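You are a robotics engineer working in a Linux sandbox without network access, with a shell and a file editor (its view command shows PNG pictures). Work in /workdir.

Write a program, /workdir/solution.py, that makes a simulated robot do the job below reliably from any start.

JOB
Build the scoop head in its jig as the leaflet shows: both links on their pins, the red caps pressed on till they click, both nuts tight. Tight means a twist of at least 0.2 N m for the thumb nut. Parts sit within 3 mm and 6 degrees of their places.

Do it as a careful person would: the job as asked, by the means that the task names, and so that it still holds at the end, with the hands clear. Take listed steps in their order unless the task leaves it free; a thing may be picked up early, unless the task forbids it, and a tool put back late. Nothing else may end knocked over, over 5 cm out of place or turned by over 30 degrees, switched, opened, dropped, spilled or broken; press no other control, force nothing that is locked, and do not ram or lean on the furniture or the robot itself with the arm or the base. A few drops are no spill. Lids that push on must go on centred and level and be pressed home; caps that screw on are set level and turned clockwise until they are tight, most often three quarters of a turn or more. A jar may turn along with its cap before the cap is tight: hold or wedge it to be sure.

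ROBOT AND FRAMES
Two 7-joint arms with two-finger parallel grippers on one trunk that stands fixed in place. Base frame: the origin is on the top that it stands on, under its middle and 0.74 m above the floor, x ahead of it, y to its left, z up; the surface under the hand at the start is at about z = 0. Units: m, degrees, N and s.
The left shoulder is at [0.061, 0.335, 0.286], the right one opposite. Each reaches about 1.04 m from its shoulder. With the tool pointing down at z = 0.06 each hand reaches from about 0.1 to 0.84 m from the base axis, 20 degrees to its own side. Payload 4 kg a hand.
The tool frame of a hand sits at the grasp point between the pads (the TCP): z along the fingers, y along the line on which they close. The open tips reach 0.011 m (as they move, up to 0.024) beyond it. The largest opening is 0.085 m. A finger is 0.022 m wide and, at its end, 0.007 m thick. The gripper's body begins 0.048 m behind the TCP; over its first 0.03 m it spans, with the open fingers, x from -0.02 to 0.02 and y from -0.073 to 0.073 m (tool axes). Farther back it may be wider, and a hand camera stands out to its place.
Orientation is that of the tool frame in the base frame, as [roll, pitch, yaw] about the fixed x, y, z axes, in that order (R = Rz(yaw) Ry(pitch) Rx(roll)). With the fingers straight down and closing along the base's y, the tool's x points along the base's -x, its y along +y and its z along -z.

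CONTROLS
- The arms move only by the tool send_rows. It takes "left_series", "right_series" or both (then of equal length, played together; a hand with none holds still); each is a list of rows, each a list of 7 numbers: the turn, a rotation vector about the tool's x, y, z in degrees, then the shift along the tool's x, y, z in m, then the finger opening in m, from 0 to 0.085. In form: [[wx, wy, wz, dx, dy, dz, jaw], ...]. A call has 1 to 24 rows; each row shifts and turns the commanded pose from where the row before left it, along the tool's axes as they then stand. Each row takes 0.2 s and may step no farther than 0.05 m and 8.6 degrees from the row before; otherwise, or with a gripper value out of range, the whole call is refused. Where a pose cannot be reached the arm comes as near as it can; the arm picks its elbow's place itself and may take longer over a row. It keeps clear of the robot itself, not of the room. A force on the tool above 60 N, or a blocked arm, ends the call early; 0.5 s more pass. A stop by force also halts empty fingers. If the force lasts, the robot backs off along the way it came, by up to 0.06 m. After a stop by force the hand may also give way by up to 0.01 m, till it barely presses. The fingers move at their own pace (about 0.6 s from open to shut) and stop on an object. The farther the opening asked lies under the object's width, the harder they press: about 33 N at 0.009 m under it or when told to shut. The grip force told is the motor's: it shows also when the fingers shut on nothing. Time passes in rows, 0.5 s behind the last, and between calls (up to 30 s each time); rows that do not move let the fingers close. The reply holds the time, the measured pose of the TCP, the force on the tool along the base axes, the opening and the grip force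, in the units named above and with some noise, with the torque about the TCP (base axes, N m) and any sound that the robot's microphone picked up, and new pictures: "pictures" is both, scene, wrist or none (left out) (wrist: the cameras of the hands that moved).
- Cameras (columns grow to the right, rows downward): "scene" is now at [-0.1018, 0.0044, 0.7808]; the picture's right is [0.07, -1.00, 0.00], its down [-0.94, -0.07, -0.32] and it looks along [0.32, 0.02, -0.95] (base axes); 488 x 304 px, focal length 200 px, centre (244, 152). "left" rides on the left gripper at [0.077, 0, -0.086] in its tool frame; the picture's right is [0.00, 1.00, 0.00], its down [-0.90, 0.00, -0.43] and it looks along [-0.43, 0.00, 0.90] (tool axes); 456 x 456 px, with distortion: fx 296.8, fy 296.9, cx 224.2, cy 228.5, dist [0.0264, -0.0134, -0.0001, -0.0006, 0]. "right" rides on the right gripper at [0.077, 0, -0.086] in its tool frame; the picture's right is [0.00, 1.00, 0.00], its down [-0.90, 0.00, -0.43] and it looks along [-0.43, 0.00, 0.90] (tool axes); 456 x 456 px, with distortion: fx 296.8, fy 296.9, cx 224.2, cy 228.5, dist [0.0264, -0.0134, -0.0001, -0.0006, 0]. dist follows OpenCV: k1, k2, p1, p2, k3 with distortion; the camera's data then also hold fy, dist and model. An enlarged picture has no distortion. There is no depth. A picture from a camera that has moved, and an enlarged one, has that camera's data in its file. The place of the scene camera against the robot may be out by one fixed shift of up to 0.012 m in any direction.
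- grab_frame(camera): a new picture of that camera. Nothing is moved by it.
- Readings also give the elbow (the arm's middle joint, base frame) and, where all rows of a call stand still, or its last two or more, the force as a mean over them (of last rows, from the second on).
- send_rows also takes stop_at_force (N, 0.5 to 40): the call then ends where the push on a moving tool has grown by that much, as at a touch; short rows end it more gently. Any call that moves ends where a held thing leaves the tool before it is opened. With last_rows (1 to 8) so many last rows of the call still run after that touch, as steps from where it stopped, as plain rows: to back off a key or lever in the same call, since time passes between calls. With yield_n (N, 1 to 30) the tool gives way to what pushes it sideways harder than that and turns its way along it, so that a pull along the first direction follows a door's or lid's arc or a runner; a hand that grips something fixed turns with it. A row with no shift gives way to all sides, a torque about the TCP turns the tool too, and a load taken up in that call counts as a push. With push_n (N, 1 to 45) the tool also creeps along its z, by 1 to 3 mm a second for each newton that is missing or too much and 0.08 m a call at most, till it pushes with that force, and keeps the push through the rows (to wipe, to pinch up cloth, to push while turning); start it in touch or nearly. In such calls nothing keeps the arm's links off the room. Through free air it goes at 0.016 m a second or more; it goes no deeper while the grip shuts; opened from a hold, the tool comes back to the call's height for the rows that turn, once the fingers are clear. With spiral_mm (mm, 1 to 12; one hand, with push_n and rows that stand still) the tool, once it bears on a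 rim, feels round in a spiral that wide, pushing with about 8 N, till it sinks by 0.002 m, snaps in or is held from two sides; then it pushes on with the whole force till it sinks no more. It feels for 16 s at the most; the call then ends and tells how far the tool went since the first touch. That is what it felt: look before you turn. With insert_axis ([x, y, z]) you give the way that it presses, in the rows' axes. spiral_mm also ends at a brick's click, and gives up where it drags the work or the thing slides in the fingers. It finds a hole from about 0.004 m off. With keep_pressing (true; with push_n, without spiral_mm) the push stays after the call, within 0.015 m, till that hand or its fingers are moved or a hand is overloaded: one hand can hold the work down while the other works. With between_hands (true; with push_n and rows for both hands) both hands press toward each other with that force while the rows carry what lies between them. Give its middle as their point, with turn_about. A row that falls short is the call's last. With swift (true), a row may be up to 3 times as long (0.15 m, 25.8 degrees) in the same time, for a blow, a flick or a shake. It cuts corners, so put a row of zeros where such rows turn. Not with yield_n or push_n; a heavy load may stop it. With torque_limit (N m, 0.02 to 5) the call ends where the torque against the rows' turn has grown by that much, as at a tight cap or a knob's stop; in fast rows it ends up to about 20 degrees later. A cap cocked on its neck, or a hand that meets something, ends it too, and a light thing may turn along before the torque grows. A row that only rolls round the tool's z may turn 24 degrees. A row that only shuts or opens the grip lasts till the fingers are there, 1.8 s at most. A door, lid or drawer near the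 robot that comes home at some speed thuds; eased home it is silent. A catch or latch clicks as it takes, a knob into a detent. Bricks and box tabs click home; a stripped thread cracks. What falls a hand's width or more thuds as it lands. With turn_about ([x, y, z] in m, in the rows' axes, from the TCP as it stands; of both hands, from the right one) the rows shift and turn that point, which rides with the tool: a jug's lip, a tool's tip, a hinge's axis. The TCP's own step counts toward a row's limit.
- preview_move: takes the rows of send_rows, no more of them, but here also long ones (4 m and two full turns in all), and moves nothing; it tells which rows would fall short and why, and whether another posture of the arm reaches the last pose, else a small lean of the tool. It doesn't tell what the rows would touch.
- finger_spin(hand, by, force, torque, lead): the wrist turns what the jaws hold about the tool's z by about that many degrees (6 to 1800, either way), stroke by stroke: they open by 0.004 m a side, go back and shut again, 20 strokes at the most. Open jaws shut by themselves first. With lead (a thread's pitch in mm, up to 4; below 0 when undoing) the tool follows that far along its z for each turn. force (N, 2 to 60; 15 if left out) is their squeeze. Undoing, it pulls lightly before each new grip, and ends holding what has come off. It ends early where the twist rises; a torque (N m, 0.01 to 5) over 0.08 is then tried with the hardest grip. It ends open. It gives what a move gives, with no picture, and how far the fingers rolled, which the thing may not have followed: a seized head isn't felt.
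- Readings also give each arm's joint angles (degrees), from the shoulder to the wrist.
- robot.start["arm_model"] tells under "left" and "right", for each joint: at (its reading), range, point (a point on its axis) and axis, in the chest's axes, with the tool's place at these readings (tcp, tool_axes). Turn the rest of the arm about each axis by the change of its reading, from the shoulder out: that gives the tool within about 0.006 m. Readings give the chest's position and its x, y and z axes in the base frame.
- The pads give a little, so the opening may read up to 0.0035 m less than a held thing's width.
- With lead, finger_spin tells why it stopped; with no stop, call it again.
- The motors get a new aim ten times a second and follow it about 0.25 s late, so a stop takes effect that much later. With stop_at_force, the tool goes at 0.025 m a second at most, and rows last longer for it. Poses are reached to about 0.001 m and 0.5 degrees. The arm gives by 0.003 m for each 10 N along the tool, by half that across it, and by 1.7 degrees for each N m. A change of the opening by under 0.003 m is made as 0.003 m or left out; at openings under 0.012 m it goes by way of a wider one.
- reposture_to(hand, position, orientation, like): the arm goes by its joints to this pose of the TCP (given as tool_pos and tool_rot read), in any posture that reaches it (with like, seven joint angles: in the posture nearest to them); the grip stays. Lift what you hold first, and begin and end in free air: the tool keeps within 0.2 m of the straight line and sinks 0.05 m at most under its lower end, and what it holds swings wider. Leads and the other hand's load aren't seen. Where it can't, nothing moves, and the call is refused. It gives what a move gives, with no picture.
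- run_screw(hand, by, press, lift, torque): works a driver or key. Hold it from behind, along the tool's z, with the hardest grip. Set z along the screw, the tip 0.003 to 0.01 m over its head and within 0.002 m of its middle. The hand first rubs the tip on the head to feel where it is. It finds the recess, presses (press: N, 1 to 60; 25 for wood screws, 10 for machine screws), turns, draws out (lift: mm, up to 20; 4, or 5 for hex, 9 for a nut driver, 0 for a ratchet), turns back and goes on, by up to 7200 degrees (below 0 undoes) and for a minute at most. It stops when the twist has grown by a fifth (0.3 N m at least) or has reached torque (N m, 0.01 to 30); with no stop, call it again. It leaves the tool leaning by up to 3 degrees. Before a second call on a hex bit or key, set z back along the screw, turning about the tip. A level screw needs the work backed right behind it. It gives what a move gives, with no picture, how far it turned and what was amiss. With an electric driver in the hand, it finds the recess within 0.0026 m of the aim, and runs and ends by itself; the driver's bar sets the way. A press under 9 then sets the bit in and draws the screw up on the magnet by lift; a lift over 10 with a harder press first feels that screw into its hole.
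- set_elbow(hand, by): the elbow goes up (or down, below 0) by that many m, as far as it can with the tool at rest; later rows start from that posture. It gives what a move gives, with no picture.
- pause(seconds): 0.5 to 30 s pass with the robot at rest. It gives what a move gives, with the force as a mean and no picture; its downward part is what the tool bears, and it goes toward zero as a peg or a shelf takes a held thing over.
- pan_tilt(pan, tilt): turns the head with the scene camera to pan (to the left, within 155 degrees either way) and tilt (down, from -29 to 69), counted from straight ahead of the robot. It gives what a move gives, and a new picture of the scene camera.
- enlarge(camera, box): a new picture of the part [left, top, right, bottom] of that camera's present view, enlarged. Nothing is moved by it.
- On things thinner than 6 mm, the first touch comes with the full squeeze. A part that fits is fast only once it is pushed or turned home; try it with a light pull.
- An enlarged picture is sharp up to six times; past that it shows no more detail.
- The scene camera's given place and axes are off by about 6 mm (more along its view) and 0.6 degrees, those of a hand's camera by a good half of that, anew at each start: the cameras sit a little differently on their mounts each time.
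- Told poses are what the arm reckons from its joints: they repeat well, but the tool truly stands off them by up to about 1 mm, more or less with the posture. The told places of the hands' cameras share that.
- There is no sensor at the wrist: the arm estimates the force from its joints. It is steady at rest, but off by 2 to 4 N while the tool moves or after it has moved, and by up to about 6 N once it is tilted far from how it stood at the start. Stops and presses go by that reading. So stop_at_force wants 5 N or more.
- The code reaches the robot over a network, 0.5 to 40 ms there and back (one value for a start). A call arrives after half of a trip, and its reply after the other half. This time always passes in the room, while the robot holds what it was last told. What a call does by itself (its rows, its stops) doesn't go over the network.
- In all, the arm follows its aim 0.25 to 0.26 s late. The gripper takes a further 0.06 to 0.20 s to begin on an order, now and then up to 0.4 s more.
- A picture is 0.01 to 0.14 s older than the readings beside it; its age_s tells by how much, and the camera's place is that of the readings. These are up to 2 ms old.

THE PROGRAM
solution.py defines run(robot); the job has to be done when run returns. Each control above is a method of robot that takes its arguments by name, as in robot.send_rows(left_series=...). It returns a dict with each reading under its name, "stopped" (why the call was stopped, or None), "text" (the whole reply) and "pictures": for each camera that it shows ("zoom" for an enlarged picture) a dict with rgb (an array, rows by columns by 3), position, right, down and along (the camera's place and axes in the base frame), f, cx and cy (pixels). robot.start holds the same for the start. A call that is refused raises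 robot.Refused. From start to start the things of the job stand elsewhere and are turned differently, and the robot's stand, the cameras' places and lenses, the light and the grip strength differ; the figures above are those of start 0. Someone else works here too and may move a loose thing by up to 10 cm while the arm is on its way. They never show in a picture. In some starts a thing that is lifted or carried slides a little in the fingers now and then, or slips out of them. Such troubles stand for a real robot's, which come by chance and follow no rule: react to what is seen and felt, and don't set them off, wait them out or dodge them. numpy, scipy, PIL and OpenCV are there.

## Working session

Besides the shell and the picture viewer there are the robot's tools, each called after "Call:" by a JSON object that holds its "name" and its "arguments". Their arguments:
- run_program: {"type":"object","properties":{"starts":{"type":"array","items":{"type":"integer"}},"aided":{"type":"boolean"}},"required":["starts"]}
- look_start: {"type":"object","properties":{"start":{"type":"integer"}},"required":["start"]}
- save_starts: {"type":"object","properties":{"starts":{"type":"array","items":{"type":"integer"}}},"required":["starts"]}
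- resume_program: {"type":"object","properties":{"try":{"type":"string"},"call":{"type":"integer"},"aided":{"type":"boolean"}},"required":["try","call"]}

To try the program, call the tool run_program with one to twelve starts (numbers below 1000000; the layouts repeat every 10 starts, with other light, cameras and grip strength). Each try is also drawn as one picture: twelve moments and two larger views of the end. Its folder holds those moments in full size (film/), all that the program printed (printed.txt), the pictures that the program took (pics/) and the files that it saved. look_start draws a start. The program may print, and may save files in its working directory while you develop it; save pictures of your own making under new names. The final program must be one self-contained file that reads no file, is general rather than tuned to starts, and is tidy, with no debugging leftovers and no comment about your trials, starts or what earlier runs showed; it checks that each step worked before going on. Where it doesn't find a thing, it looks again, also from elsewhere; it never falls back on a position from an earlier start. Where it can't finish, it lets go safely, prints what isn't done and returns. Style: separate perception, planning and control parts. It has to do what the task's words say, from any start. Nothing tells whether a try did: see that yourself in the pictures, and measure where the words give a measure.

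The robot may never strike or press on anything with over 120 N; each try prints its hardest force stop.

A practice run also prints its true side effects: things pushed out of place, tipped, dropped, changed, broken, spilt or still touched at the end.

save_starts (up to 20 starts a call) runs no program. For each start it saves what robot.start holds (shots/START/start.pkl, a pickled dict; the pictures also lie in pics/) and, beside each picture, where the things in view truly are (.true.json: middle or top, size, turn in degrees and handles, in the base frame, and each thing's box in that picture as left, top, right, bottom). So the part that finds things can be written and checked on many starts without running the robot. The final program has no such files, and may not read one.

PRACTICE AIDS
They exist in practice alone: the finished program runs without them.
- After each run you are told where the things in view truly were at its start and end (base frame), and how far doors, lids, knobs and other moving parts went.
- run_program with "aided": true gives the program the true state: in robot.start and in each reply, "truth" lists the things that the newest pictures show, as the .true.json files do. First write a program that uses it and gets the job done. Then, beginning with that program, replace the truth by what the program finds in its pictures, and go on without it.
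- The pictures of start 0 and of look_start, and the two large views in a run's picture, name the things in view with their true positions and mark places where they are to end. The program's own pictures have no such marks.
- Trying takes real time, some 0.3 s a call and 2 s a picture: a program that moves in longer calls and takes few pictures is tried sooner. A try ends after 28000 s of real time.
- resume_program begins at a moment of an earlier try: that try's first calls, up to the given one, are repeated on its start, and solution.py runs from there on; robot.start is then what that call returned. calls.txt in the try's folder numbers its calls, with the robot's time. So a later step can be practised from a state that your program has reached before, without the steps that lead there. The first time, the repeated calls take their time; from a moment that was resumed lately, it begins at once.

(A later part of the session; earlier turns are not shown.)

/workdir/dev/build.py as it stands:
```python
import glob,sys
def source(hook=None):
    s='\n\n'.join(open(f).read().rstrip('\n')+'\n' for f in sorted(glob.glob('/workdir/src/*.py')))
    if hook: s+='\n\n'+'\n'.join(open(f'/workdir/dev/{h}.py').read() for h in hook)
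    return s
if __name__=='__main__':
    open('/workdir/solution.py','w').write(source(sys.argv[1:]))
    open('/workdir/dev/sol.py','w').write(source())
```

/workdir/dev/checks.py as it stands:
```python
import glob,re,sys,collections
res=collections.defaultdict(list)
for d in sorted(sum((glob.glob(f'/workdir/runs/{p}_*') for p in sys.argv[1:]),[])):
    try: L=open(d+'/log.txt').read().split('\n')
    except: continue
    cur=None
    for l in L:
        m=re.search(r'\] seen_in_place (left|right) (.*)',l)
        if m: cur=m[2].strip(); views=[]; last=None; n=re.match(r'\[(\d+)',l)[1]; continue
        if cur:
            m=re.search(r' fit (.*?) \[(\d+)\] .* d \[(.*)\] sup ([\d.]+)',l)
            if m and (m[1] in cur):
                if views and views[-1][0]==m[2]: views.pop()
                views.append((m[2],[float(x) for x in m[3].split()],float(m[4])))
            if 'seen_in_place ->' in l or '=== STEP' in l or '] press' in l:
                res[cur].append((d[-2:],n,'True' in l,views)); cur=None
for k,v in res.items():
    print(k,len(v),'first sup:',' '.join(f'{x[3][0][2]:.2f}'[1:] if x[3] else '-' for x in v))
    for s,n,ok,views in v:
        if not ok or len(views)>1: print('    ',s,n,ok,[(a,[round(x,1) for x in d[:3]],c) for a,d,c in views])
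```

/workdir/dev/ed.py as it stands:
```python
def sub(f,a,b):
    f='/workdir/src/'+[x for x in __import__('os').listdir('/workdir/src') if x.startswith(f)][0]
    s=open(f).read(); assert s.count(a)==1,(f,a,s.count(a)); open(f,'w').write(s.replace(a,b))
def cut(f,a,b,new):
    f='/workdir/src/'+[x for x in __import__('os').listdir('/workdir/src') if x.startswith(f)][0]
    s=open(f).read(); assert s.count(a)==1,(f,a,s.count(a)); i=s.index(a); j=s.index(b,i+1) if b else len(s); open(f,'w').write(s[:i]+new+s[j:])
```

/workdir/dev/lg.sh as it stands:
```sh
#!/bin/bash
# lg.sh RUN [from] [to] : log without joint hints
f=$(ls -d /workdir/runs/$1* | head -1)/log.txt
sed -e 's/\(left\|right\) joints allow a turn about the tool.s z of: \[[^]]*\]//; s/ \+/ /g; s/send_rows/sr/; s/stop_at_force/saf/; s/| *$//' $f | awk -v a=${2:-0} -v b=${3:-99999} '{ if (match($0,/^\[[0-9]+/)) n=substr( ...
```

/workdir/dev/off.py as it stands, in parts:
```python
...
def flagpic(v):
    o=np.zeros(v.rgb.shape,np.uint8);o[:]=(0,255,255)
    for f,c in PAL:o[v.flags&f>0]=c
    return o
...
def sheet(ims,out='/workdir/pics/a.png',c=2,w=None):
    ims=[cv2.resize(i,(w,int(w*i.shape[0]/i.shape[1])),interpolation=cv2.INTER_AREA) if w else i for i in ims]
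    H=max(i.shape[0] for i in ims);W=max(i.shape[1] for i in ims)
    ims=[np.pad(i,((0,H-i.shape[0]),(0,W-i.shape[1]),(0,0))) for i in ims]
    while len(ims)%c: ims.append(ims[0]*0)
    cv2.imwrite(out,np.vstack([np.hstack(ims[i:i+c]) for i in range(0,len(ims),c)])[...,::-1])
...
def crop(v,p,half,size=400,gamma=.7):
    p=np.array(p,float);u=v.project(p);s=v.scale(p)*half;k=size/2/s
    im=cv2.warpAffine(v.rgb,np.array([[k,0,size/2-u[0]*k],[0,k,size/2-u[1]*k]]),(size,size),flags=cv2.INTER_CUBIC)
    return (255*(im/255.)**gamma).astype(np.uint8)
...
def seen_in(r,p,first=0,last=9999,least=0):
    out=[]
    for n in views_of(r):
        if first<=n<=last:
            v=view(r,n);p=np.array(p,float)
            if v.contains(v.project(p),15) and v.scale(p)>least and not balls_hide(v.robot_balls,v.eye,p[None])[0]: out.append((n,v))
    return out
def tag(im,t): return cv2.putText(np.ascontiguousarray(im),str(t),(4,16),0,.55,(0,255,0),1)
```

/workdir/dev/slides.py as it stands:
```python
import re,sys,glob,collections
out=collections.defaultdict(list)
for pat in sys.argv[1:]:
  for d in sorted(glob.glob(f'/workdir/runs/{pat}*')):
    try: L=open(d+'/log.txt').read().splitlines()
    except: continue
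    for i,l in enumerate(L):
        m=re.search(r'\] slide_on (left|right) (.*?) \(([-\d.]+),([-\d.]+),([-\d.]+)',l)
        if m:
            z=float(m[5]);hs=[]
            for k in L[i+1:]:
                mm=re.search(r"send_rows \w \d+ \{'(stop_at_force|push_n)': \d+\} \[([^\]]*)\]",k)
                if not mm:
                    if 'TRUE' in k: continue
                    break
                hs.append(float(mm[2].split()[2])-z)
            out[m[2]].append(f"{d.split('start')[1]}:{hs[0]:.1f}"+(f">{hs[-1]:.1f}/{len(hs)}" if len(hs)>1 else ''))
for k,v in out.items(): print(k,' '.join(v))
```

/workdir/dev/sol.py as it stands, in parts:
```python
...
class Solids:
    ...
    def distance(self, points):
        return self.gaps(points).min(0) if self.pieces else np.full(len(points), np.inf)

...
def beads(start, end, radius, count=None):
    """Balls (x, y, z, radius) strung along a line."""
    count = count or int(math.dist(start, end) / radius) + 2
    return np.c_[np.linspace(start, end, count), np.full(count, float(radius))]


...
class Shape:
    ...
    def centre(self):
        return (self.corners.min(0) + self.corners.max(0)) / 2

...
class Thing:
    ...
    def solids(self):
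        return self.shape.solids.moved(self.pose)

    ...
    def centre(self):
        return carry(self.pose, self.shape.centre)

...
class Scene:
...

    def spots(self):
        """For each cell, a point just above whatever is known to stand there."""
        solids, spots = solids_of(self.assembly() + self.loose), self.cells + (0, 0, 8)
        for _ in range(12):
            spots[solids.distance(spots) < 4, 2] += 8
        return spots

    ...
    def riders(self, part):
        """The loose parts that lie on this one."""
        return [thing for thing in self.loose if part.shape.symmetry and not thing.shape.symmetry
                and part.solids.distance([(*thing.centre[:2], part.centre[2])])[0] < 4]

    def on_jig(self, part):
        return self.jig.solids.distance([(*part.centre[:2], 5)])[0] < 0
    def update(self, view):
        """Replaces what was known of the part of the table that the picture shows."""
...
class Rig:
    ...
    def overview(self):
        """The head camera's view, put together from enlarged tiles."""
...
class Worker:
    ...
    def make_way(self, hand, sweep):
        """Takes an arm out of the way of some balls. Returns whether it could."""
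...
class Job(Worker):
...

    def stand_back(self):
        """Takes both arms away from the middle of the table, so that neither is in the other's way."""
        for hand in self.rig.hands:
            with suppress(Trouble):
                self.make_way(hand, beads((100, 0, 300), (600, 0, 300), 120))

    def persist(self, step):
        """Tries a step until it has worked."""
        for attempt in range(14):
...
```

Call:
{"name": "run_program", "arguments": {"starts": [70,71,72,73,74,75,76,77,78,79]}}

```text
start 70: the program ran to its end; ended at 954 s after 472 calls; force stops 0; side effects: none; picture: runs/036_start70/film.png
truly, at the start (base frame, m): scoop jaw middle [0.278, 0.311, 0.029], turned -98.0 degrees; scoop jaw middle [0.003, -0.108, 0.029], turned -117.0 degrees; bush middle [0.187, -0.236, 0.018], turned 25.0 degrees; link middle [0.212, -0.262, 0.019], turned -94.0 degrees; slider middle [0.367, 0.056, 0.009], turned -160.0 degrees; cover plate middle [0.258, -0.123, 0.004], turned -117.0 degrees; pin cap middle [0.336, 0.169, 0.007], turned -156.0 degrees; thumb nut middle [0.394, 0.396, 0.009], turned -18.0 degrees; pin cap middle [0.236, -0.092, 0.015], turned 13.0 degrees; thumb nut middle [0.413, -0.381, 0.009], turned -111.0 degrees; scoop leaflet middle [0.559, 0.092, 0.133], turned -94.0 degrees; insulating tape middle [0.622, 0.545, 0.01], turned -90.0 degrees; parts board middle [0.181, 0.483, 0.009], turned -70.0 degrees
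truly, at the end (base frame, m): scoop jaw middle [0.205, 0.033, 0.051], turned 1.0 degrees; link middle [0.203, 0.086, 0.066], turned 70.0 degrees; scoop jaw middle [0.251, 0.033, 0.051], turned 0.0 degrees; slider middle [0.227, 0.17, 0.061], turned 0.0 degrees; cover plate middle [0.227, 0.141, 0.075], turned 0.0 degrees; thumb nut middle [0.227, 0.2, 0.088], turned 84.0 degrees; pin cap middle [0.191, 0.053, 0.078], turned 29.0 degrees; thumb nut middle [0.227, 0.15, 0.088], turned -122.0 degrees; parts board middle [0.181, 0.483, 0.009], turned -70.0 degrees; safety goggles middle [0.592, -0.365, 0.037], turned -105.0 degrees; scoop leaflet middle [0.559, 0.092, 0.133], turned -94.0 degrees; parts board middle [0.269, -0.265, 0.009], turned -94.0 degrees
The scoop head is built.
calls 472 real 1247 sim 953.9

start 71: the program ran to its end; ended at 1092 s after 557 calls; force stops 0; side effects: none; picture: runs/036_start71/film.png
truly, at the start (base frame, m): scoop jaw middle [0.166, 0.031, 0.029], turned -156.0 degrees; link middle [0.278, 0.171, 0.019], turned -93.0 degrees; scoop jaw middle [0.372, -0.411, 0.029], turned -93.0 degrees; bush middle [0.336, -0.637, 0.018], turned -8.0 degrees; link middle [0.215, -0.586, 0.019], turned -91.0 degrees; slider middle [0.343, 0.007, 0.009], turned -2.0 degrees; cover plate middle [0.187, -0.446, 0.004], turned -65.0 degrees; thumb nut middle [0.291, 0.048, 0.009], turned 79.0 degrees; pin cap middle [0.138, -0.594, 0.007], turned 149.0 degrees; thumb nut middle [0.131, -0.522, 0.009], turned -133.0 degrees; scoop leaflet middle [0.554, -0.211, 0.133], turned -93.0 degrees; parts board middle [0.272, -0.587, 0.009], turned -91.0 degrees; insulating tape middle [0.622, 0.245, 0.01], turned -90.0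 degrees; parts board middle [0.335, 0.168, 0.009], turned -93.0 degrees; safety goggles middle [0.592, -0.665, 0.037], turned -105.0 degrees
truly, at the end (base frame, m): scoop jaw middle [0.204, -0.267, 0.051], turned 1.0 degrees; link middle [0.252, -0.213, 0.066], turned -70.0 degrees; scoop jaw middle [0.251, -0.267, 0.051], turned 1.0 degrees; link middle [0.204, -0.214, 0.066], turned -111.0 degrees; slider middle [0.227, -0.13, 0.061], turned 1.0 degrees; cover plate middle [0.227, -0.158, 0.075], turned 0.0 degrees; thumb nut middle [0.227, -0.15, 0.088], turned -149.0 degrees; thumb nut middle [0.227, -0.1, 0.088], turned -122.0 degrees; parts board middle [0.335, 0.168, 0.009], turned -93.0 degrees; scoop leaflet middle [0.554, -0.211, 0.133], turned -93.0 degrees; parts board middle [0.272, -0.587, 0.009], turned -91.0 degrees
back nut: the nut does not lie as it did
The scoop head is built.
calls 557 real 1415 sim 1092.4

start 72: the program ran to its end; ended at 1274 s after 655 calls; force stops 0; side effects: none; picture: runs/036_start72/film.png
truly, at the start (base frame, m): scoop jaw middle [0.369, 0.064, 0.029], turned -102.0 degrees; bush middle [0.281, 0.421, 0.01], turned 164.0 degrees; link middle [0.45, 0.474, 0.019], turned -113.0 degrees; scoop jaw middle [0.278, -0.036, 0.029], turned -78.0 degrees; slider middle [0.201, 0.324, 0.009], turned -14.0 degrees; cover plate middle [0.11, -0.079, 0.004], turned -166.0 degrees; pin cap middle [0.483, 0.167, 0.007], turned -125.0 degrees; thumb nut middle [0.466, 0.231, 0.009], turned -167.0 degrees; thumb nut middle [0.269, -0.209, 0.009], turned 109.0 degrees; scoop leaflet middle [0.514, -0.047, 0.133], turned -131.0 degrees; parts board middle [0.502, 0.452, 0.009], turned -113.0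 degrees
truly, at the end (base frame, m): scoop jaw middle [0.167, 0.092, 0.051], turned -46.0 degrees; bush middle [0.302, 0.193, 0.061], turned 117.0 degrees; link middle [0.239, 0.096, 0.066], turned -114.0 degrees; scoop jaw middle [0.201, 0.059, 0.051], turned -45.0 degrees; slider middle [0.281, 0.172, 0.061], turned -45.0 degrees; cover plate middle [0.26, 0.152, 0.075], turned -45.0 degrees; pin cap middle [0.224, 0.065, 0.078], turned -111.0 degrees; thumb nut middle [0.267, 0.158, 0.088], turned 136.0 degrees; thumb nut middle [0.302, 0.193, 0.088], turned -24.0 degrees; safety goggles middle [0.16, -0.465, 0.037], turned -150.0 degrees; scoop leaflet middle [0.514, -0.047, 0.133], turned -131.0 degrees; parts board middle [0.502, 0.452, 0.009], turned -113.0 degrees
right cap: the cap does not lie as it did
front nut: the nut does not lie as it did
The scoop head is built.
calls 655 real 1693 sim 1273.8

start 73: the program ran to its end; ended at 1221 s after 635 calls; force stops 0; side effects: none; picture: runs/036_start73/film.png
truly, at the start (base frame, m): scoop jaw middle [0.269, -0.201, 0.029], turned 71.0 degrees; link middle [0.069, -0.224, 0.019], turned 4.0 degrees; scoop jaw middle [0.571, -0.206, 0.029], turned 73.0 degrees; bush middle [0.913, -0.175, 0.01], turned 119.0 degrees; link middle [0.8, -0.159, 0.019], turned 3.0 degrees; slider middle [0.053, 0.182, 0.009], turned -110.0 degrees; cover plate middle [0.554, 0.072, 0.004], turned -82.0 degrees; thumb nut middle [0.147, -0.186, 0.013], turned -91.0 degrees; pin cap middle [0.749, 0.018, 0.007], turned -41.0 degrees; thumb nut middle [0.662, 0.051, 0.009], turned 161.0 degrees; scoop leaflet middle [0.436, 0.238, 0.133], turned -1.0 degrees
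truly, at the end (base frame, m): scoop jaw middle [0.467, -0.097, 0.051], turned 89.0 degrees; scoop jaw middle [0.467, -0.049, 0.051], turned 90.0 degrees; bush middle [0.3, -0.073, 0.061], turned -164.0 degrees; link middle [0.413, -0.098, 0.066], turned -20.0 degrees; slider middle [0.329, -0.073, 0.061], turned 90.0 degrees; cover plate middle [0.359, -0.073, 0.075], turned 90.0 degrees; thumb nut middle [0.3, -0.073, 0.088], turned 111.0 degrees; pin cap middle [0.446, -0.11, 0.078], turned -27.0 degrees; thumb nut middle [0.35, -0.073, 0.088], turned -45.0 degrees; scoop leaflet middle [0.436, 0.238, 0.133], turned -1.0 degrees; parts board middle [0.066, -0.167, 0.009], turned 4.0 degrees
right cap: the cap does not lie as it did
The scoop head is built.
calls 635 real 1640 sim 1220.5

start 74: the program ran to its end; ended at 996 s after 520 calls; force stops 0; side effects: none; picture: runs/036_start74/film.png
truly, at the start (base frame, m): scoop jaw middle [0.112, 0.07, 0.029], turned -9.0 degrees; bush middle [0.36, 0.099, 0.01], turned -44.0 degrees; link middle [0.186, 0.291, 0.019], turned -85.0 degrees; scoop jaw middle [0.246, -0.319, 0.029], turned 84.0 degrees; bush middle [0.221, -0.268, 0.01], turned 46.0 degrees; slider middle [0.201, 0.168, 0.009], turned -100.0 degrees; cover plate middle [0.351, -0.182, 0.004], turned 10.0 degrees; pin cap middle [0.305, 0.088, 0.007], turned -5.0 degrees; thumb nut middle [0.312, 0.267, 0.017], turned 102.0 degrees; scoop leaflet middle [0.526, 0.019, 0.133], turned -82.0 degrees; parts board middle [0.243, 0.297, 0.009], turned -85.0 degrees; insulating tape middle [0.622, 0.345, 0.01], turned -90.0 degrees
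truly, at the end (base frame, m): scoop jaw middle [0.205, -0.167, 0.051], turned 2.0 degrees; bush middle [0.227, -0.05, 0.061], turned -54.0 degrees; scoop jaw middle [0.251, -0.167, 0.051], turned 1.0 degrees; link middle [0.204, -0.114, 0.066], turned 70.0 degrees; slider middle [0.228, -0.029, 0.061], turned 0.0 degrees; cover plate middle [0.227, -0.06, 0.075], turned 0.0 degrees; pin cap middle [0.264, -0.146, 0.078], turned -19.0 degrees; thumb nut middle [0.227, -0.05, 0.088], turned 30.0 degrees; thumb nut middle [0.227, 0.0, 0.088], turned -108.0 degrees; scoop leaflet middle [0.526, 0.019, 0.133], turned -82.0 degrees; parts board middle [0.243, 0.297, 0.009], turned -85.0 degrees; parts board middle [0.228, -0.515, 0.009], turned -89.0 degrees; safety goggles middle [0.592, -0.565, 0.037], turned -105.0 degrees
back bush: the bush does not lie as it did
The scoop head is built.
calls 520 real 1296 sim 996.0

start 75: the program ran to its end; ended at 1124 s after 610 calls; force stops 0; side effects: none; picture: runs/036_start75/film.png
truly, at the start (base frame, m): scoop jaw middle [0.126, 0.122, 0.029], turned -114.0 degrees; link middle [0.309, 0.21, 0.019], turned -110.0 degrees; scoop jaw middle [0.067, -0.501, 0.029], turned -55.0 degrees; slider middle [0.324, 0.009, 0.009], turned -36.0 degrees; cover plate middle [0.258, -0.409, 0.004], turned -107.0 degrees; thumb nut middle [0.391, 0.142, 0.017], turned 73.0 degrees; pin cap middle [0.35, -0.335, 0.007], turned -122.0 degrees; thumb nut middle [0.28, -0.614, 0.017], turned -169.0 degrees; scoop leaflet middle [0.528, -0.14, 0.133], turned -98.0 degrees; safety goggles middle [0.592, -0.665, 0.037], turned -105.0 degrees; insulating tape middle [0.622, 0.245, 0.01], turned -90.0 degrees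; parts board middle [0.362, 0.191, 0.009], turned -110.0 degrees; parts board middle [0.272, -0.617, 0.009], turned -84.0 degrees
truly, at the end (base frame, m): scoop jaw middle [0.204, -0.267, 0.051], turned 0.0 degrees; scoop jaw middle [0.251, -0.267, 0.051], turned 1.0 degrees; link middle [0.203, -0.214, 0.066], turned -110.0 degrees; slider middle [0.227, -0.13, 0.061], turned 0.0 degrees; cover plate middle [0.228, -0.159, 0.075], turned 0.0 degrees; thumb nut middle [0.227, -0.15, 0.088], turned 1.0 degrees; thumb nut middle [0.227, -0.1, 0.088], turned 74.0 degrees; parts board middle [0.362, 0.191, 0.009], turned -110.0 degrees; scoop leaflet middle [0.528, -0.14, 0.133], turned -98.0 degrees; insulating tape middle [0.622, 0.245, 0.01], turned -90.0 degrees; roller middle [0.337, 0.685, 0.021], turned -90.0 degrees; roller middle [0.383, 0.685, 0.021], turned -90.0 degrees; roller cradle middle [0.315, 0.685, 0.012], turned -90.0 degrees
The scoop head is built.
calls 610 real 1460 sim 1123.5

start 76: the program ran to its end; ended at 1007 s after 462 calls; force stops 0; side effects: none; picture: runs/036_start76/film.png
truly, at the start (base frame, m): scoop jaw middle [0.193, -0.293, 0.029], turned -15.0 degrees; link middle [0.09, 0.097, 0.019], turned -42.0 degrees; scoop jaw middle [0.337, -0.377, 0.029], turned 138.0 degrees; bush middle [0.439, -0.309, 0.01], turned -180.0 degrees; link middle [0.52, -0.532, 0.019], turned -75.0 degrees; slider middle [0.096, -0.098, 0.009], turned -3.0 degrees; cover plate middle [0.481, -0.352, 0.004], turned -41.0 degrees; thumb nut middle [0.174, 0.031, 0.009], turned -98.0 degrees; pin cap middle [0.665, -0.251, 0.007], turned -30.0 degrees; thumb nut middle [0.503, -0.342, 0.017], turned 32.0 degrees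; scoop leaflet middle [0.553, -0.012, 0.133], turned -34.0 degrees; parts board middle [0.575, -0.517, 0.009], turned -75.0 degrees
truly, at the end (base frame, m): scoop jaw middle [0.332, -0.257, 0.051], turned 44.0 degrees; link middle [0.294, -0.22, 0.066], turned -66.0 degrees; link middle [0.329, -0.185, 0.066], turned -24.0 degrees; slider middle [0.252, -0.143, 0.061], turned 45.0 degrees; cover plate middle [0.273, -0.163, 0.075], turned 45.0 degrees; thumb nut middle [0.267, -0.158, 0.088], turned -162.0 degrees; pin cap middle [0.309, -0.251, 0.078], turned 30.0 degrees; thumb nut middle [0.231, -0.122, 0.088], turned 134.0 degrees; insulating tape middle [0.267, 0.401, 0.01], turned -45.0 degrees; parts board middle [0.128, 0.139, 0.009], turned -42.0 degrees; scoop leaflet middle [0.553, -0.012, 0.133], turned -34.0 degrees
left jaw: the left jaw does not lie as it did
back nut: the nut is not where it seemed to be
The scoop head is built.
calls 462 real 1382 sim 1007.1

start 77: the program ran to its end; ended at 29 s after 28 calls; force stops 0; side effects: none; picture: runs/036_start77/film.png
truly, at the start (base frame, m): scoop jaw middle [0.332, 0.041, 0.029], turned -120.0 degrees; bush middle [0.412, 0.033, 0.01], turned 109.0 degrees; link middle [0.197, 0.209, 0.019], turned -76.0 degrees; scoop jaw middle [0.093, -0.572, 0.029], turned 12.0 degrees; slider middle [0.149, 0.033, 0.009], turned -60.0 degrees; cover plate middle [0.367, -0.319, 0.004], turned -175.0 degrees; thumb nut middle [0.062, 0.182, 0.009], turned -118.0 degrees; pin cap middle [0.458, -0.492, 0.007], turned -134.0 degrees; thumb nut middle [0.301, -0.74, 0.009], turned -120.0 degrees; safety goggles middle [0.592, -0.665, 0.037], turned -105.0 degrees; scoop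 leaflet middle [0.539, -0.148, 0.133], turned -90.0 degrees; parts board middle [0.247, -0.58, 0.009], turned -90.0 degrees
truly, at the end (base frame, m): scoop jaw middle [0.332, 0.041, 0.029], turned -120.0 degrees; bush middle [0.412, 0.033, 0.01], turned 109.0 degrees; link middle [0.197, 0.209, 0.019], turned -76.0 degrees; scoop jaw middle [0.093, -0.572, 0.029], turned 12.0 degrees; bush middle [0.182, -0.377, 0.01], turned 116.0 degrees; link middle [0.19, -0.58, 0.019], turned -90.0 degrees; slider middle [0.149, 0.033, 0.009], turned -60.0 degrees; cover plate middle [0.367, -0.319, 0.004], turned -175.0 degrees; thumb nut middle [0.062, 0.182, 0.009], turned -118.0 degrees; pin cap middle [0.458, -0.492, 0.007], turned -134.0 degrees; thumb nut middle [0.301, -0.74, 0.009], turned -120.0 degrees; parts board middle [0.253, 0.223, 0.009], turned -76.0 degrees; roller middle [0.338, 0.685, 0.021], turned -90.0 degrees; roller middle [0.292, 0.685, 0.021], turned -90.0 degrees; roller middle [0.384, 0.685, 0.021], turned -90.0 degrees; roller cradle middle [0.315, 0.685, 0.012], turned -90.0 degrees
left jaw: no way was found to take the nut
left jaw: no way was found to take the nut
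left jaw: no way was found to take the nut
left jaw: no way was found to take the nut
left jaw: no way was found to take the nut
left jaw: no way was found to take the nut
left jaw: no way was found to take the nut
left jaw: no way was found to take the nut
left jaw: no way was found to take the nut
left jaw: no way was found to take the nut
left jaw: no way was found to take the nut
left jaw: no way was found to take the nut
left jaw: no way was found to take the nut
left jaw: no way was found to take the nut
Stopped: the left jaw could not be put in. Not done: left jaw, right jaw, front bush, back bush, slider, left link, right link, left cap, right cap, cover, front nut, back nut.
calls 28 real 47 sim 29.3

start 78: the program ran to its end; ended at 937 s after 465 calls; force stops 0; side effects: none; picture: runs/036_start78/film.png
truly, at the start (base frame, m): scoop jaw middle [0.04, -0.129, 0.029], turned 23.0 degrees; link middle [0.275, 0.292, 0.019], turned -62.0 degrees; scoop jaw middle [0.191, -0.275, 0.029], turned -100.0 degrees; bush middle [0.336, -0.301, 0.01], turned -4.0 degrees; slider middle [0.338, 0.115, 0.009], turned 80.0 degrees; cover plate middle [0.22, -0.358, 0.004], turned -87.0 degrees; thumb nut middle [0.13, 0.161, 0.009], turned -119.0 degrees; pin cap middle [0.325, -0.369, 0.007], turned -42.0 degrees; thumb nut middle [0.407, -0.204, 0.009], turned -7.0 degrees; scoop leaflet middle [0.549, -0.169, 0.133], turned -90.0 degrees
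truly, at the end (base frame, m): scoop jaw middle [0.205, -0.167, 0.051], turned 2.0 degrees; link middle [0.252, -0.113, 0.066], turned -70.0 degrees; scoop jaw middle [0.252, -0.167, 0.051], turned 1.0 degrees; link middle [0.204, -0.114, 0.066], turned 70.0 degrees; slider middle [0.227, -0.03, 0.061], turned 1.0 degrees; cover plate middle [0.227, -0.059, 0.075], turned 0.0 degrees; thumb nut middle [0.227, -0.05, 0.088], turned -176.0 degrees; pin cap middle [0.192, -0.147, 0.078], turned 19.0 degrees; thumb nut middle [0.227, 0.0, 0.088], turned -64.0 degrees; parts board middle [0.325, 0.319, 0.009], turned -62.0 degrees; insulating tape middle [0.622, 0.345, 0.01], turned -90.0 degrees; scoop leaflet middle [0.549, -0.169, 0.133], turned -90.0 degrees; tape measure middle [0.68, 0.68, 0.033], turned -65.0 degrees
The scoop head is built.
calls 465 real 1210 sim 936.8

start 79: the program ran to its end; ended at 1000 s after 530 calls; force stops 0; side effects: none; picture: runs/036_start79/film.png
truly, at the start (base frame, m): scoop jaw middle [0.37, 0.183, 0.029], turned 21.0 degrees; scoop jaw middle [0.112, 0.115, 0.029], turned -170.0 degrees; link middle [0.176, -0.302, 0.019], turned -86.0 degrees; slider middle [0.436, 0.428, 0.009], turned -35.0 degrees; cover plate middle [0.33, -0.065, 0.004], turned -82.0 degrees; pin cap middle [0.325, 0.335, 0.007], turned 81.0 degrees; thumb nut middle [0.226, 0.35, 0.009], turned -146.0 degrees; pin cap middle [0.435, -0.212, 0.007], turned -172.0 degrees; thumb nut middle [0.309, -0.346, 0.017], turned -69.0 degrees; scoop leaflet middle [0.565, 0.1, 0.133], turned -84.0 degrees; insulating tape middle [0.622, 0.545, 0.01], turned -90.0 degrees; parts board middle [0.234, 0.502, 0.009], turned -79.0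 degrees
truly, at the end (base frame, m): scoop jaw middle [0.204, 0.033, 0.051], turned 1.0 degrees; link middle [0.203, 0.087, 0.066], turned 70.0 degrees; scoop jaw middle [0.25, 0.033, 0.051], turned 0.0 degrees; link middle [0.251, 0.086, 0.066], turned 110.0 degrees; slider middle [0.228, 0.17, 0.061], turned 0.0 degrees; cover plate middle [0.227, 0.141, 0.075], turned 0.0 degrees; pin cap middle [0.191, 0.053, 0.078], turned 21.0 degrees; thumb nut middle [0.227, 0.2, 0.088], turned 171.0 degrees; pin cap middle [0.263, 0.054, 0.078], turned -158.0 degrees; thumb nut middle [0.227, 0.15, 0.088], turned -100.0 degrees; parts board middle [0.234, 0.502, 0.009], turned -79.0 degrees; scoop leaflet middle [0.565, 0.1, 0.133], turned -84.0 degrees; insulating tape middle [0.622, 0.545, 0.01], turned -90.0 degrees
left link: the link does not lie as it did
The scoop head is built.
calls 530 real 1338 sim 999.7
```

```bash
cd /workdir; W=330 dev/lg.sh 036_start77 0 30 | grep -v '\] \. ' | cut -c1-400 | head -14; ls runs/036_start77/ov
```

```text
[16 6s t=0] fit leaflet [16] (544.4,-154.8,-6.3 yaw -89.7 lean 0.4) d [-1.9 7.68 -6.26 -0.35 0.07 2.29] sup 1.0
[16 7s t=0] update 0.5 s board 256,215,-4; cover 368,-324,-1; slider 152,25,-1; right jaw 334,33,-1; cap 458,-495,-1; nut 65,173,0; link 197,199,15; nut 96,-628,13; cap 262,143,0; bush 409,25,-0; bush 181,-379,-0
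[16 7s t=0] === STEP left jaw
[16 7s t=0] search jig
[16 7s t=0] search left jaw
[20 15s t=7] update 0.1 s board 256,215,-4; cover 368,-324,-1; slider 152,25,-1; right jaw 334,33,-1; nut 65,173,0; link 197,199,15; nut 96,-628,13; cap 262,143,0; bush 409,25,-0; board 247,-581,-4; left jaw 95,-575,-0; link 191,-584,14; nut 301,-742,-0; cap 454,-499,-1; bush 183,-382,8
[20 15s t=7] choose 
[20 16s t=7] !! Trouble no way was found to take the nut
[20 16s t=7] === STEP left jaw
[20 16s t=7] search jig
[20 16s t=7] search left jaw
[20 16s t=7] choose 
[20 17s t=7] !! Trouble no way was found to take the nut
[20 17s t=7] === STEP left jaw
0016_leaflet.png
0016_scene.png
0020_scene.png
```

```bash
cd /workdir/dev; cat > _t.py <<'E'
from off import *
p=(96,-600,20)
ims=[]
for n,v in seen_in('036_start77',p,0,30):
    ims+=[tag(crop(v,p,110,450),n)]
    fv=copy.copy(v); fv.rgb=flagpic(v); ims+=[crop(fv,p,110,450,1)]
sheet(ims[:4],c=2)
E
python3 _t.py; sed -n 330,530p ../src/50_planning.py
```

```text
def placings(room, shape, place, hold, play, least_gap):
    """The poses in which a held part can be put down there, each with its ease, the best first.

    A round part may be turned in any way.
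    """
    hand, found = np.r_[hand_balls(hold.width + play), carry_balls(inv(hold.pose), shape.balls)], []
    for spin in same_turns(shape)[:1 if shape.symmetry else None]:
        pose = place @ spin @ hold.rest
        tool = pose @ hold.pose
        ease = room.ease(lifted(tool, hand), hand)
        if ease > 0 and (ease := min(ease, landing_ease(room, tool, hold.width + play, least_gap))) > 0:
            found.append((ease + 0.05 * room.arm.slack(tool), pose))
    return sorted(found, key=lambda item: -item[0])


def seatings(room, shape, seat):
    """The upright holds with which this arm can seat a part, each with the part's pose for it."""
    return [(replace(hold, cost=hold.cost - ease), goal) for hold in holds(shape, [shape.grip], [0])
            for ease, goal in placings(room, shape, seat, hold, 1, -0.6)[:1]]


def direct_plans(room, part, ways):
    """The ways for this arm to take a part from above and put it straight in its seat."""
    for hold, goal in [] if part.toppled else ways:
        for plan in grasps(room, part, itertools.product(same_turns(part.shape), [hold])):
            yield replace(plan, goal=goal)


def free_poses(scene, part, near):
    """Poses on the bare table with room all round the part; those near a point and far from the edge first."""
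    shape = part.shape
    own = part.solids.distance(scene.cells + (0, 0, part.centre[2])) < 25
    taken = cKDTree(scene.cells[~(scene.bare | own & scene.seen) | (scene.table.inset(scene.cells) < 40), :2])
    things = solids_of([thing for thing in scene.loose if thing is not part] + scene.assembly())
    outline = shape.balls[::3, :3] * (1, 1, 0)
    spots = scene.cells[taken.query(scene.cells[:, :2])[0] > 38][::3]
    costs = np.hypot(*(spots - near)[:, :2].T) + 3 * np.maximum(SAFE_INSET - scene.table.inset(spots), 0)
    for spot in spots[np.argsort(costs)]:
        for yaw in range(0, shape.symmetry or 1, 30):
            pose = flat(*spot, yaw) @ shift(*-shape.centre[:2])
            points = carry(pose, outline)
            if taken.query(points[:, :2])[0].min() > 28 and things.distance(points + (0, 0, 4)).min() > 30:
                yield pose


def meetings(giver, taker, shape, hold):
    """Upright holds by which the taker can get a part from the giver, each with a pose in the air for that."""
    def sweep(way):
        return np.concatenate([carry_balls(way.pose @ shift(z=-back), hand_balls(way.width + HANDOVER_PLAY))
                               for back in (0, 20, 40)])

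    def ease(pose, onward):
        sides = [(room, pose @ way.pose @ off, hand_balls(way.width + HANDOVER_PLAY))
                 for room, way in ((giver, hold), (taker, onward)) for off in (np.eye(4), STAND_OFF)]
        slack = min(room.arm.slack(tool) for room, tool, _ in sides)
        if slack < 10:
            return slack - 10
        limbs = ball_gap(*(room.arm.limb_balls(tool) for room, tool, _ in sides[::2]))
        return min(slack, limbs - 60, *(room.clearance(tool, hand) for room, tool, hand in sides))

    x, y, _ = taker.arm.shoulder - giver.arm.shoulder
    frames = [flat(ahead, 0, 230, math.degrees(math.atan2(y, x)) + yaw) @ turn(1, pitch) @ turn(0, roll)
              for ahead, yaw, pitch, roll in itertools.product((280, 400, 520), (0, 30, -30), (0, 25, -25), ALL_ROUND)]
    grips = [grip for grip in shape.grips if grip.yaws == ACROSS]
    for onward in sorted(holds(shape, grips, LEANS[:9]), key=lambda onward: onward.cost):
        balls = sweep(onward)
        if ball_gap(sweep(hold), balls) > 8 and (shape.solids.distance(balls[:, :3]) - balls[:, 3]).min() > 2:
            facing = np.eye(4)
            facing[:3, :3] = Rotation.align_vectors([(1, 0, 0)], [(hold.pose - onward.pose)[:3, 2]])[0].as_matrix()
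            poses = [frame @ facing @ shift(*-(hold.pose + onward.pose)[:3, 3] / 2) for frame in frames]
            eases = [ease(pose, onward) for pose in poses]
            if max(eases) > 5:
                yield onward, poses[np.argmax(eases)]


def staging_plans(rooms, scene, part, handy):
    """Ways to move a part to a place at which one of the arms can take it by one of its `handy` holds."""
    shape, ways = part.shape, all_ways(part)
    options = [(room, plan) for room in rooms for plan in itertools.islice(varied(grasps(room, part, ways)), 4)]

    def good_place(pose):
        return any(plan.merit + plan.hold.cost > 18 for room, best in zip(rooms, handy)
                   for plan in grasps(room, Thing(shape, pose), itertools.product(same_turns(shape), best[:2])))

    def goals(room, hold):
        """Where to put the part; if it does not stand there yet, a second move has to be able to stand it up."""
        lying = Thing(shape, tipped(shape, hold.rest))
        second = [way for way in all_ways(lying) if lean_of(way[1].rest) < 1] if lying.toppled else []
        second = sorted(second, key=lambda way: way[1].cost)[:6]
        for place in places:
            for ease, goal in placings(room, shape, place, hold, 8, 4):
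                if ease > 5 and (not lying.toppled or any(
                        any(grasps(either, Thing(shape, tipped(shape, goal)), second)) for either in rooms)):
                    yield goal
                    break

    near = (2 * scene.jig.centre + part.centre) / 3
    places = list(itertools.islice(filter(good_place, free_poses(scene, part, near)), 40)) if options else []
    for room, plan in options:
        if shape.symmetry and lean_of(plan.hold.rest) > 1:
            endings = itertools.islice(meetings(room, rooms[room is rooms[0]], shape, plan.hold), 1)
        else:
            endings = ((None, goal) for goal in itertools.islice(goals(room, plan.hold), 2))
        for onward, goal in endings:
            yield replace(plan, goal=goal, direct=False, onward=onward)


def can_carry(room, plan):
    """Whether the hand gets to the part, up with it and over to the goal."""
    hand = np.r_[hand_balls(plan.hold.width), carry_balls(inv(plan.hold.pose), plan.part.shape.balls)]
    way = way_up(room, plan.hover, hand_balls(plan.opening)) and way_up(room, raised(plan.grasp, 8), hand)
    return way is not None and find_route(room, way[-1], lifted(plan.delivery, hand), hand, False) is not None


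# ---- where to look from, and where to wait ----------------------------------

def sight_line(slant):
    """A direction in the tool's frame in which the camera looks past the fingers."""
    return turn(1, -slant)[:3, 2]


def look_pose(mount, target, distance, attitude, slant):
    """The tool's pose from which the camera sees the target, `slant` away from along the tool."""
    return shift(*target) @ attitude @ shift(*-(mount[:3, 3] + distance * sight_line(slant)))


def attitudes(yaw_step, leans):
    """Attitudes of the tool, each leaning this much toward four sides."""
    for lean, yaw in itertools.product(leans, range(0, 360, yaw_step)):
        for axis, sign in itertools.product((0, 1), (1, -1)) if lean else [(0, 1)]:
            yield turn(2, yaw) @ turn(axis, sign * lean) @ DOWN


def sees(room, tool, mount, points, hand):
    """Which of the points the camera sees from there."""
    camera = tool @ mount
    seen = carry(inv(camera), points)
    inside = (abs(seen[:, :2]).max(1) < 0.68 * seen[:, 2]) & (seen[:, 2] < 480)
    balls = np.r_[room.balls, room.column, carry_balls(tool, hand[hand[:, 2] > -80][::4] + (0, 0, 0, 4))]
    inside[inside] = ~(balls_hide(balls, camera[:3, 3], points[inside]) | room.tall.grown(4 - room.margin).hide(
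        camera[:3, 3], points[inside]))
    return inside


def viewpoints(room, mount, hand, points, distance, candidates, slant=15.0):
    """Those of the candidate attitudes, as poses, from which the arm can safely look at the points."""
    for attitude in candidates:
        tool = lifted(look_pose(mount, points.mean(0), distance, attitude, slant), hand)
        if room.ease(tool, hand) > 3 and sees(room, tool, mount, points, hand).mean() > 0.8:
            yield tool


def look_attitudes(wish, points, screens, earlier):
    """Attitudes to look at some points from: near the wished one, but across the earlier lines of sight."""
    def cost(attitude):
        sight = carry(attitude, sight_line(15))
        spread = math.degrees(math.acos(min(1.0, max([0.7] + [sight @ ray / np.linalg.norm(ray) for ray in earlier]))))
        hidden = screens.hide(points.mean(0) - 225 * sight, points).mean()
        return angle_between(wish, attitude) / (1 + len(earlier)) + 180 - lean_of(attitude) - 4 * spread + 200 * hidden

    return sorted([shift(*-wish[:3, 3]) @ wish, *attitudes(30, (0, 20, 40))], key=cost)


def spread_out(poses, count):
    """Some of the poses, with attitudes as unlike as can be."""
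    chosen = poses[:1]
    while len(chosen) < min(count, len(poses)):
        chosen.append(max(poses, key=lambda pose: min(angle_between(pose, other) for other in chosen)
                          - 0.7 * (180 - lean_of(pose))))
    return chosen


def search_view(room, mount, hand, cells):
    """The pose from which this arm sees most of these cells, and which of them it sees."""
    best = None, np.zeros(len(cells), bool)
    for target in cells[::max(1, len(cells) // 14)]:
        for tool in viewpoints(room, mount, hand, target[None], 330, attitudes(60, (0, 25)), 10):
            seen = sees(room, tool, mount, cells, hand)
            seen[seen] = ~room.low.hide((tool @ mount)[:3, 3], cells[seen])
            if seen.sum() > best[1].sum():
                best = tool, seen
    return best


def waiting_poses(room, tool, hand, sweep, jig):
    """Poses that keep this arm clear of some balls, the best for staying out of the way first."""
    arm, now = room.arm, room.arm.to_polar(tool)
    rated = []
    for bearing, (radius, height), spin in itertools.product(
            range(-160, 161, 20), ((290, 260), (290, 340), (400, 340), (210, 440)), (0, 90, -90)):
        pose = arm.from_polar([bearing, radius, height, 0, 0, spin])
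        ease = room.ease(pose, hand)
        if ease > 5 and (gap := ball_gap(arm.body(pose, bulk(hand)), sweep)) > 25:
            rated.append((min(gap, 150) + min(apart(pose, jig), 520) / 3 + 3 * min(ease, 25)
                          - abs(bearing - now[0]) / 3 - abs(spin - now[5]) / 15, bearing, pose))
    rated.sort(key=lambda item: -item[0])
    return [pose for index, (_, bearing, pose) in enumerate(rated)
            if bearing not in [item[1] for item in rated[:index]]]
```

View /workdir/pics/a.png

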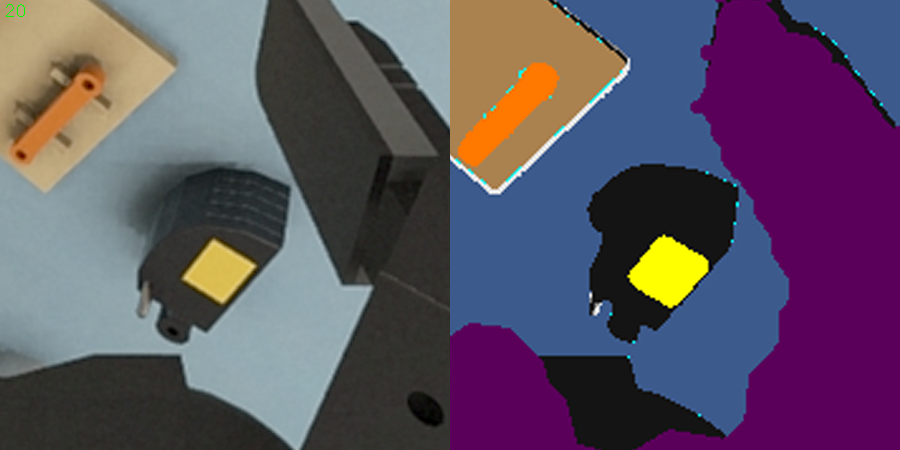

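```bash
cd /workdir/dev; cat > _e.py <<'E'
from ed import *
sub('30','''        return [thing for thing in self.loose if part.shape.symmetry and not thing.shape.symmetry
                and part.solids.distance([(*thing.centre[:2], part.centre[2])])[0] < 4]
''','''        return [thing for thing in self.loose if part.shape.symmetry and not thing.shape.symmetry
                and thing.centre[2] > part.centre[2]
                and part.solids.distance([(*thing.centre[:2], part.centre[2])])[0] < 4]
''')
sub('30','''    def spots(self):''','''    def forget(self):
        """Keeps only the loose things that were examined."""
        self.loose = [thing for thing in self.loose if thing.sure]
        self.seen[:] = False

    def spots(self):''')
sub('70','''    def stand_back(self):
        """Takes both arms away from the middle of the table, so that neither is in the other's way."""
        for hand in self.rig.hands:
            with suppress(Trouble):
                self.make_way(hand, beads((100, 0, 300), (600, 0, 300), 120))
''','''    def stand_back(self):
        """Takes both arms away from the middle of the table and looks at it afresh."""
        for hand in self.rig.hands:
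            with suppress(Trouble):
                self.make_way(hand, beads((100, 0, 300), (600, 0, 300), 120))
        self.scene.forget()
        self.scene.update(self.rig.overview())
''')
E
python3 _e.py; python3 build.py; python3 checks.py 036 2>&1 | tail -30; for s in 70 71 72 73 74 75 76 78 79; do grep -c "seen_in_place -> False" ../runs/036_start$s/log.txt; done
```

```text
left jaw 9 first sup: .97 .92 .92 .94 .94 .91 .94 .96 .92
right jaw 9 first sup: .94 .95 .89 .90 .91 .93 .90 .95 .95
front bush 9 first sup: .81 .83 .84 .82 .81 .82 .81 .80 .96
back bush 9 first sup: .88 .89 .94 .81 .87 .89 .81 .81 .88
slider 9 first sup: .91 .94 .93 .94 .94 .95 .90 .96 .92
left link 9 first sup: .99 .95 .98 .96 .98 .98 .99 .92 .98
right link 9 first sup: .98 .98 .98 .99 .96 .99 .00 .97 .99
left cap 9 first sup: .95 .92 .62 .89 .91 .93 .91 .77 .87
right cap 9 first sup: .87 .95 .94 .98 .94 .90 .95 .97 .96
cover 9 first sup: .95 .92 .96 .89 .90 .94 .95 .98 .95
front nut 9 first sup: .91 .81 .81 .84 .79 .82 .87 .78 .96
back nut 9 first sup: .73 .78 .84 .80 .79 .82 .85 .80 .85
0
0
0
0
0
0
0
0
0
```

View /workdir/runs/036_start75/film.png

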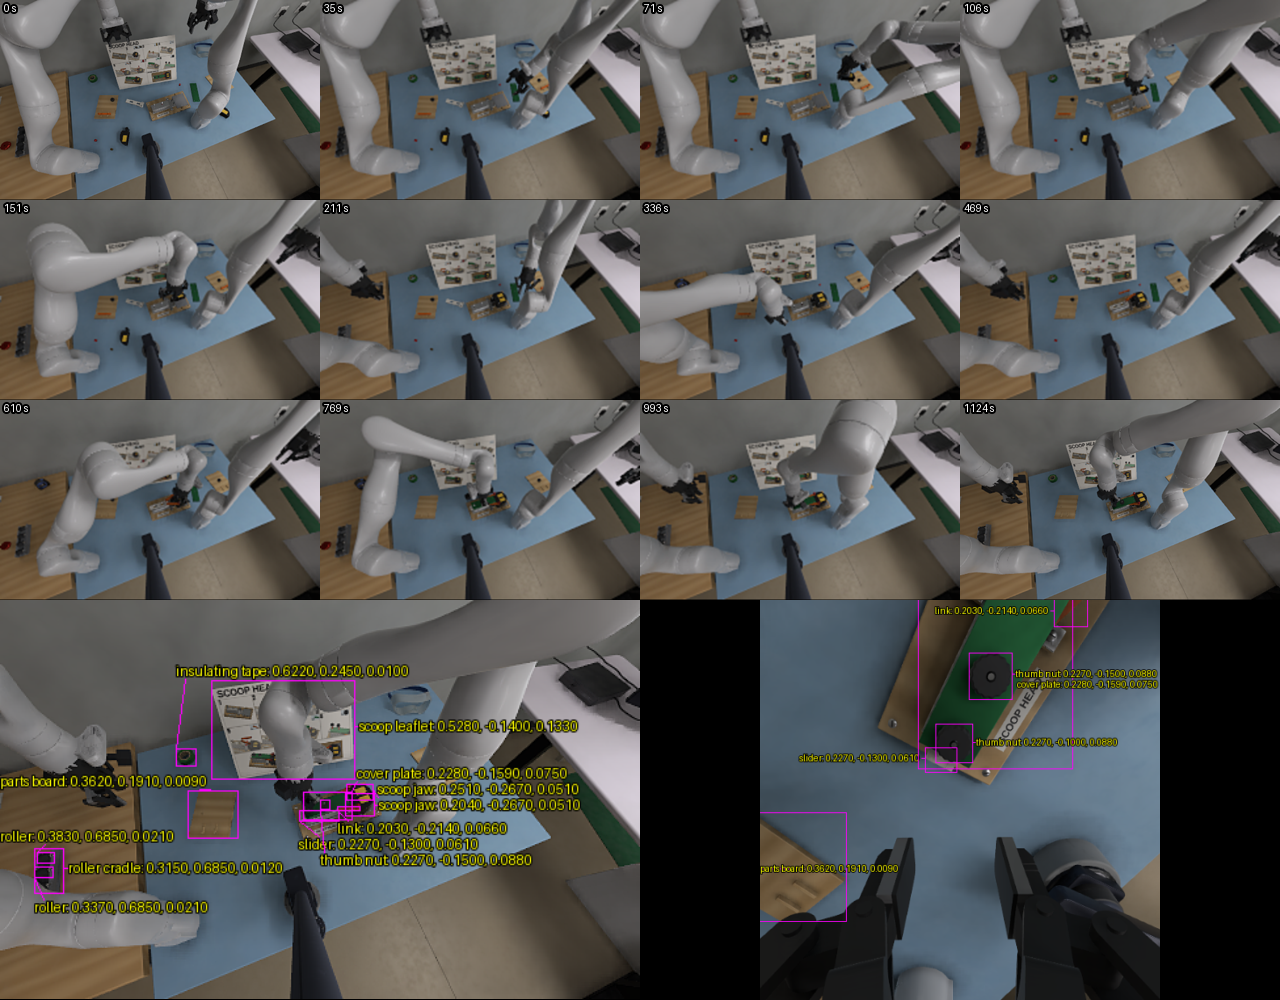

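```bash
cd /workdir; ls runs/036_start75 runs/036_start75/film; for s in 70 71 72 73 74 75 76 78 79; do echo $s snaps $(grep -c "heard.*snap" runs/036_start$s/log.txt) thuds $(grep -c "heard.*thud" runs/036_start$s/log.txt) tight $(grep "finger_spin" runs/036_start$s/log.txt | grep -o "rose to the torque\|about [0-9.]* N m" | tr '\n' ';') feels $(grep -c push_n runs/036_start$s/log.txt) closeup $(grep -c close_up runs/036_start$s/log.txt); done; grep -h -o "heard[^|]*" runs/036_*/log.txt | cut -c1-60 | sort | uniq -c; python3 dev/slides.py 036 | tail -30
```

```text
runs/036_start75:
calls.txt
film
film.png
log.txt
ov
pics
printed.txt
solution.py
st

runs/036_start75/film:
00_0s.png
01_35s.png
02_71s.png
03_106s.png
04_151s.png
05_211s.png
06_336s.png
07_469s.png
08_610s.png
09_769s.png
10_993s.png
11_1124s.png
70 snaps 2 thuds 0 tight rose to the torque;rose to the torque; feels 0 closeup 0
71 snaps 2 thuds 0 tight about 0.36 N m;about 0.35 N m; feels 0 closeup 0
72 snaps 2 thuds 0 tight rose to the torque;rose to the torque; feels 0 closeup 0
73 snaps 2 thuds 0 tight rose to the torque;rose to the torque; feels 0 closeup 0
74 snaps 2 thuds 0 tight rose to the torque;rose to the torque; feels 3 closeup 0
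75 snaps 2 thuds 0 tight rose to the torque;rose to the torque; feels 5 closeup 0
76 snaps 2 thuds 0 tight rose to the torque;rose to the torque; feels 0 closeup 0
78 snaps 2 thuds 0 tight rose to the torque;rose to the torque; feels 0 closeup 0
79 snaps 2 thuds 0 tight rose to the torque;rose to the torque; feels 14 closeup 0
     11 heard: snap
      3 heard: snap stopped in row 4 (right hand): the force on the 
      1 heard: snap stopped in row 5 (left hand): the force on the t
      3 heard: snap stopped in row 5 (right hand): the force on the 
left jaw 70:2.0 71:3.4 72:0.4 73:0.3 74:0.3 75:5.8>0.5/3 76:0.7 78:0.4 79:56.1>0.7/3
right jaw 70:-0.6 71:-0.5 72:-0.4 73:-0.4 74:0.5 75:0.2 76:0.5 78:-0.1 79:48.5>0.5/3
front bush 70:-0.5 71:0.0 72:0.3 73:-0.2 74:43.4>-0.7/3 75:0.2 76:-0.6 78:-0.2 79:0.6
back bush 70:-0.4 71:-0.2 72:-0.5 73:0.2 74:0.2 75:0.1 76:0.6 78:-0.4 79:-0.5
slider 70:0.5 71:0.5 72:0.3 73:0.5 74:19.2>0.1/3 75:19.4>0.5/5 76:0.8 78:0.5 79:21.2>1.9/14
left link 70:0.7 71:0.3 72:1.4 73:0.5 74:1.3 75:0.6 76:0.9 78:1.2 79:1.4
right link 70:0.4 71:1.0 72:0.5 73:0.6 74:1.0 75:0.8 76:1.3 78:1.1 79:1.4
left cap 70:0.6>-0.8/2 71:0.7>0.0/2 72:1.4 73:0.7>-0.4/3 74:-0.4>-1.5/2 75:0.4 76:1.1 78:0.1>-0.6/2 79:0.6
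right cap 70:0.9>-0.5/2 71:1.0>-0.2/3 72:1.2>0.8/2 73:0.2>-0.7/2 74:0.4>-0.7/2 75:0.8>-0.3/2 76:1.5>0.2/2 78:0.4>-0.5/2 79:1.0>-0.2/2
cover 70:-0.8 71:-1.2 72:-0.4 73:-0.9 74:-1.1 75:-0.6 76:-0.5 78:-0.5 79:-0.4
front nut 70:0.2 71:0.2 72:0.4 73:0.8 74:11.5>0.0/3 75:0.8 76:0.9 78:0.2 79:0.5
back nut 70:0.8 71:1.1 72:1.0 73:0.7 74:0.7 75:12.2>1.0/3 76:0.9 78:0.9 79:0.3
```

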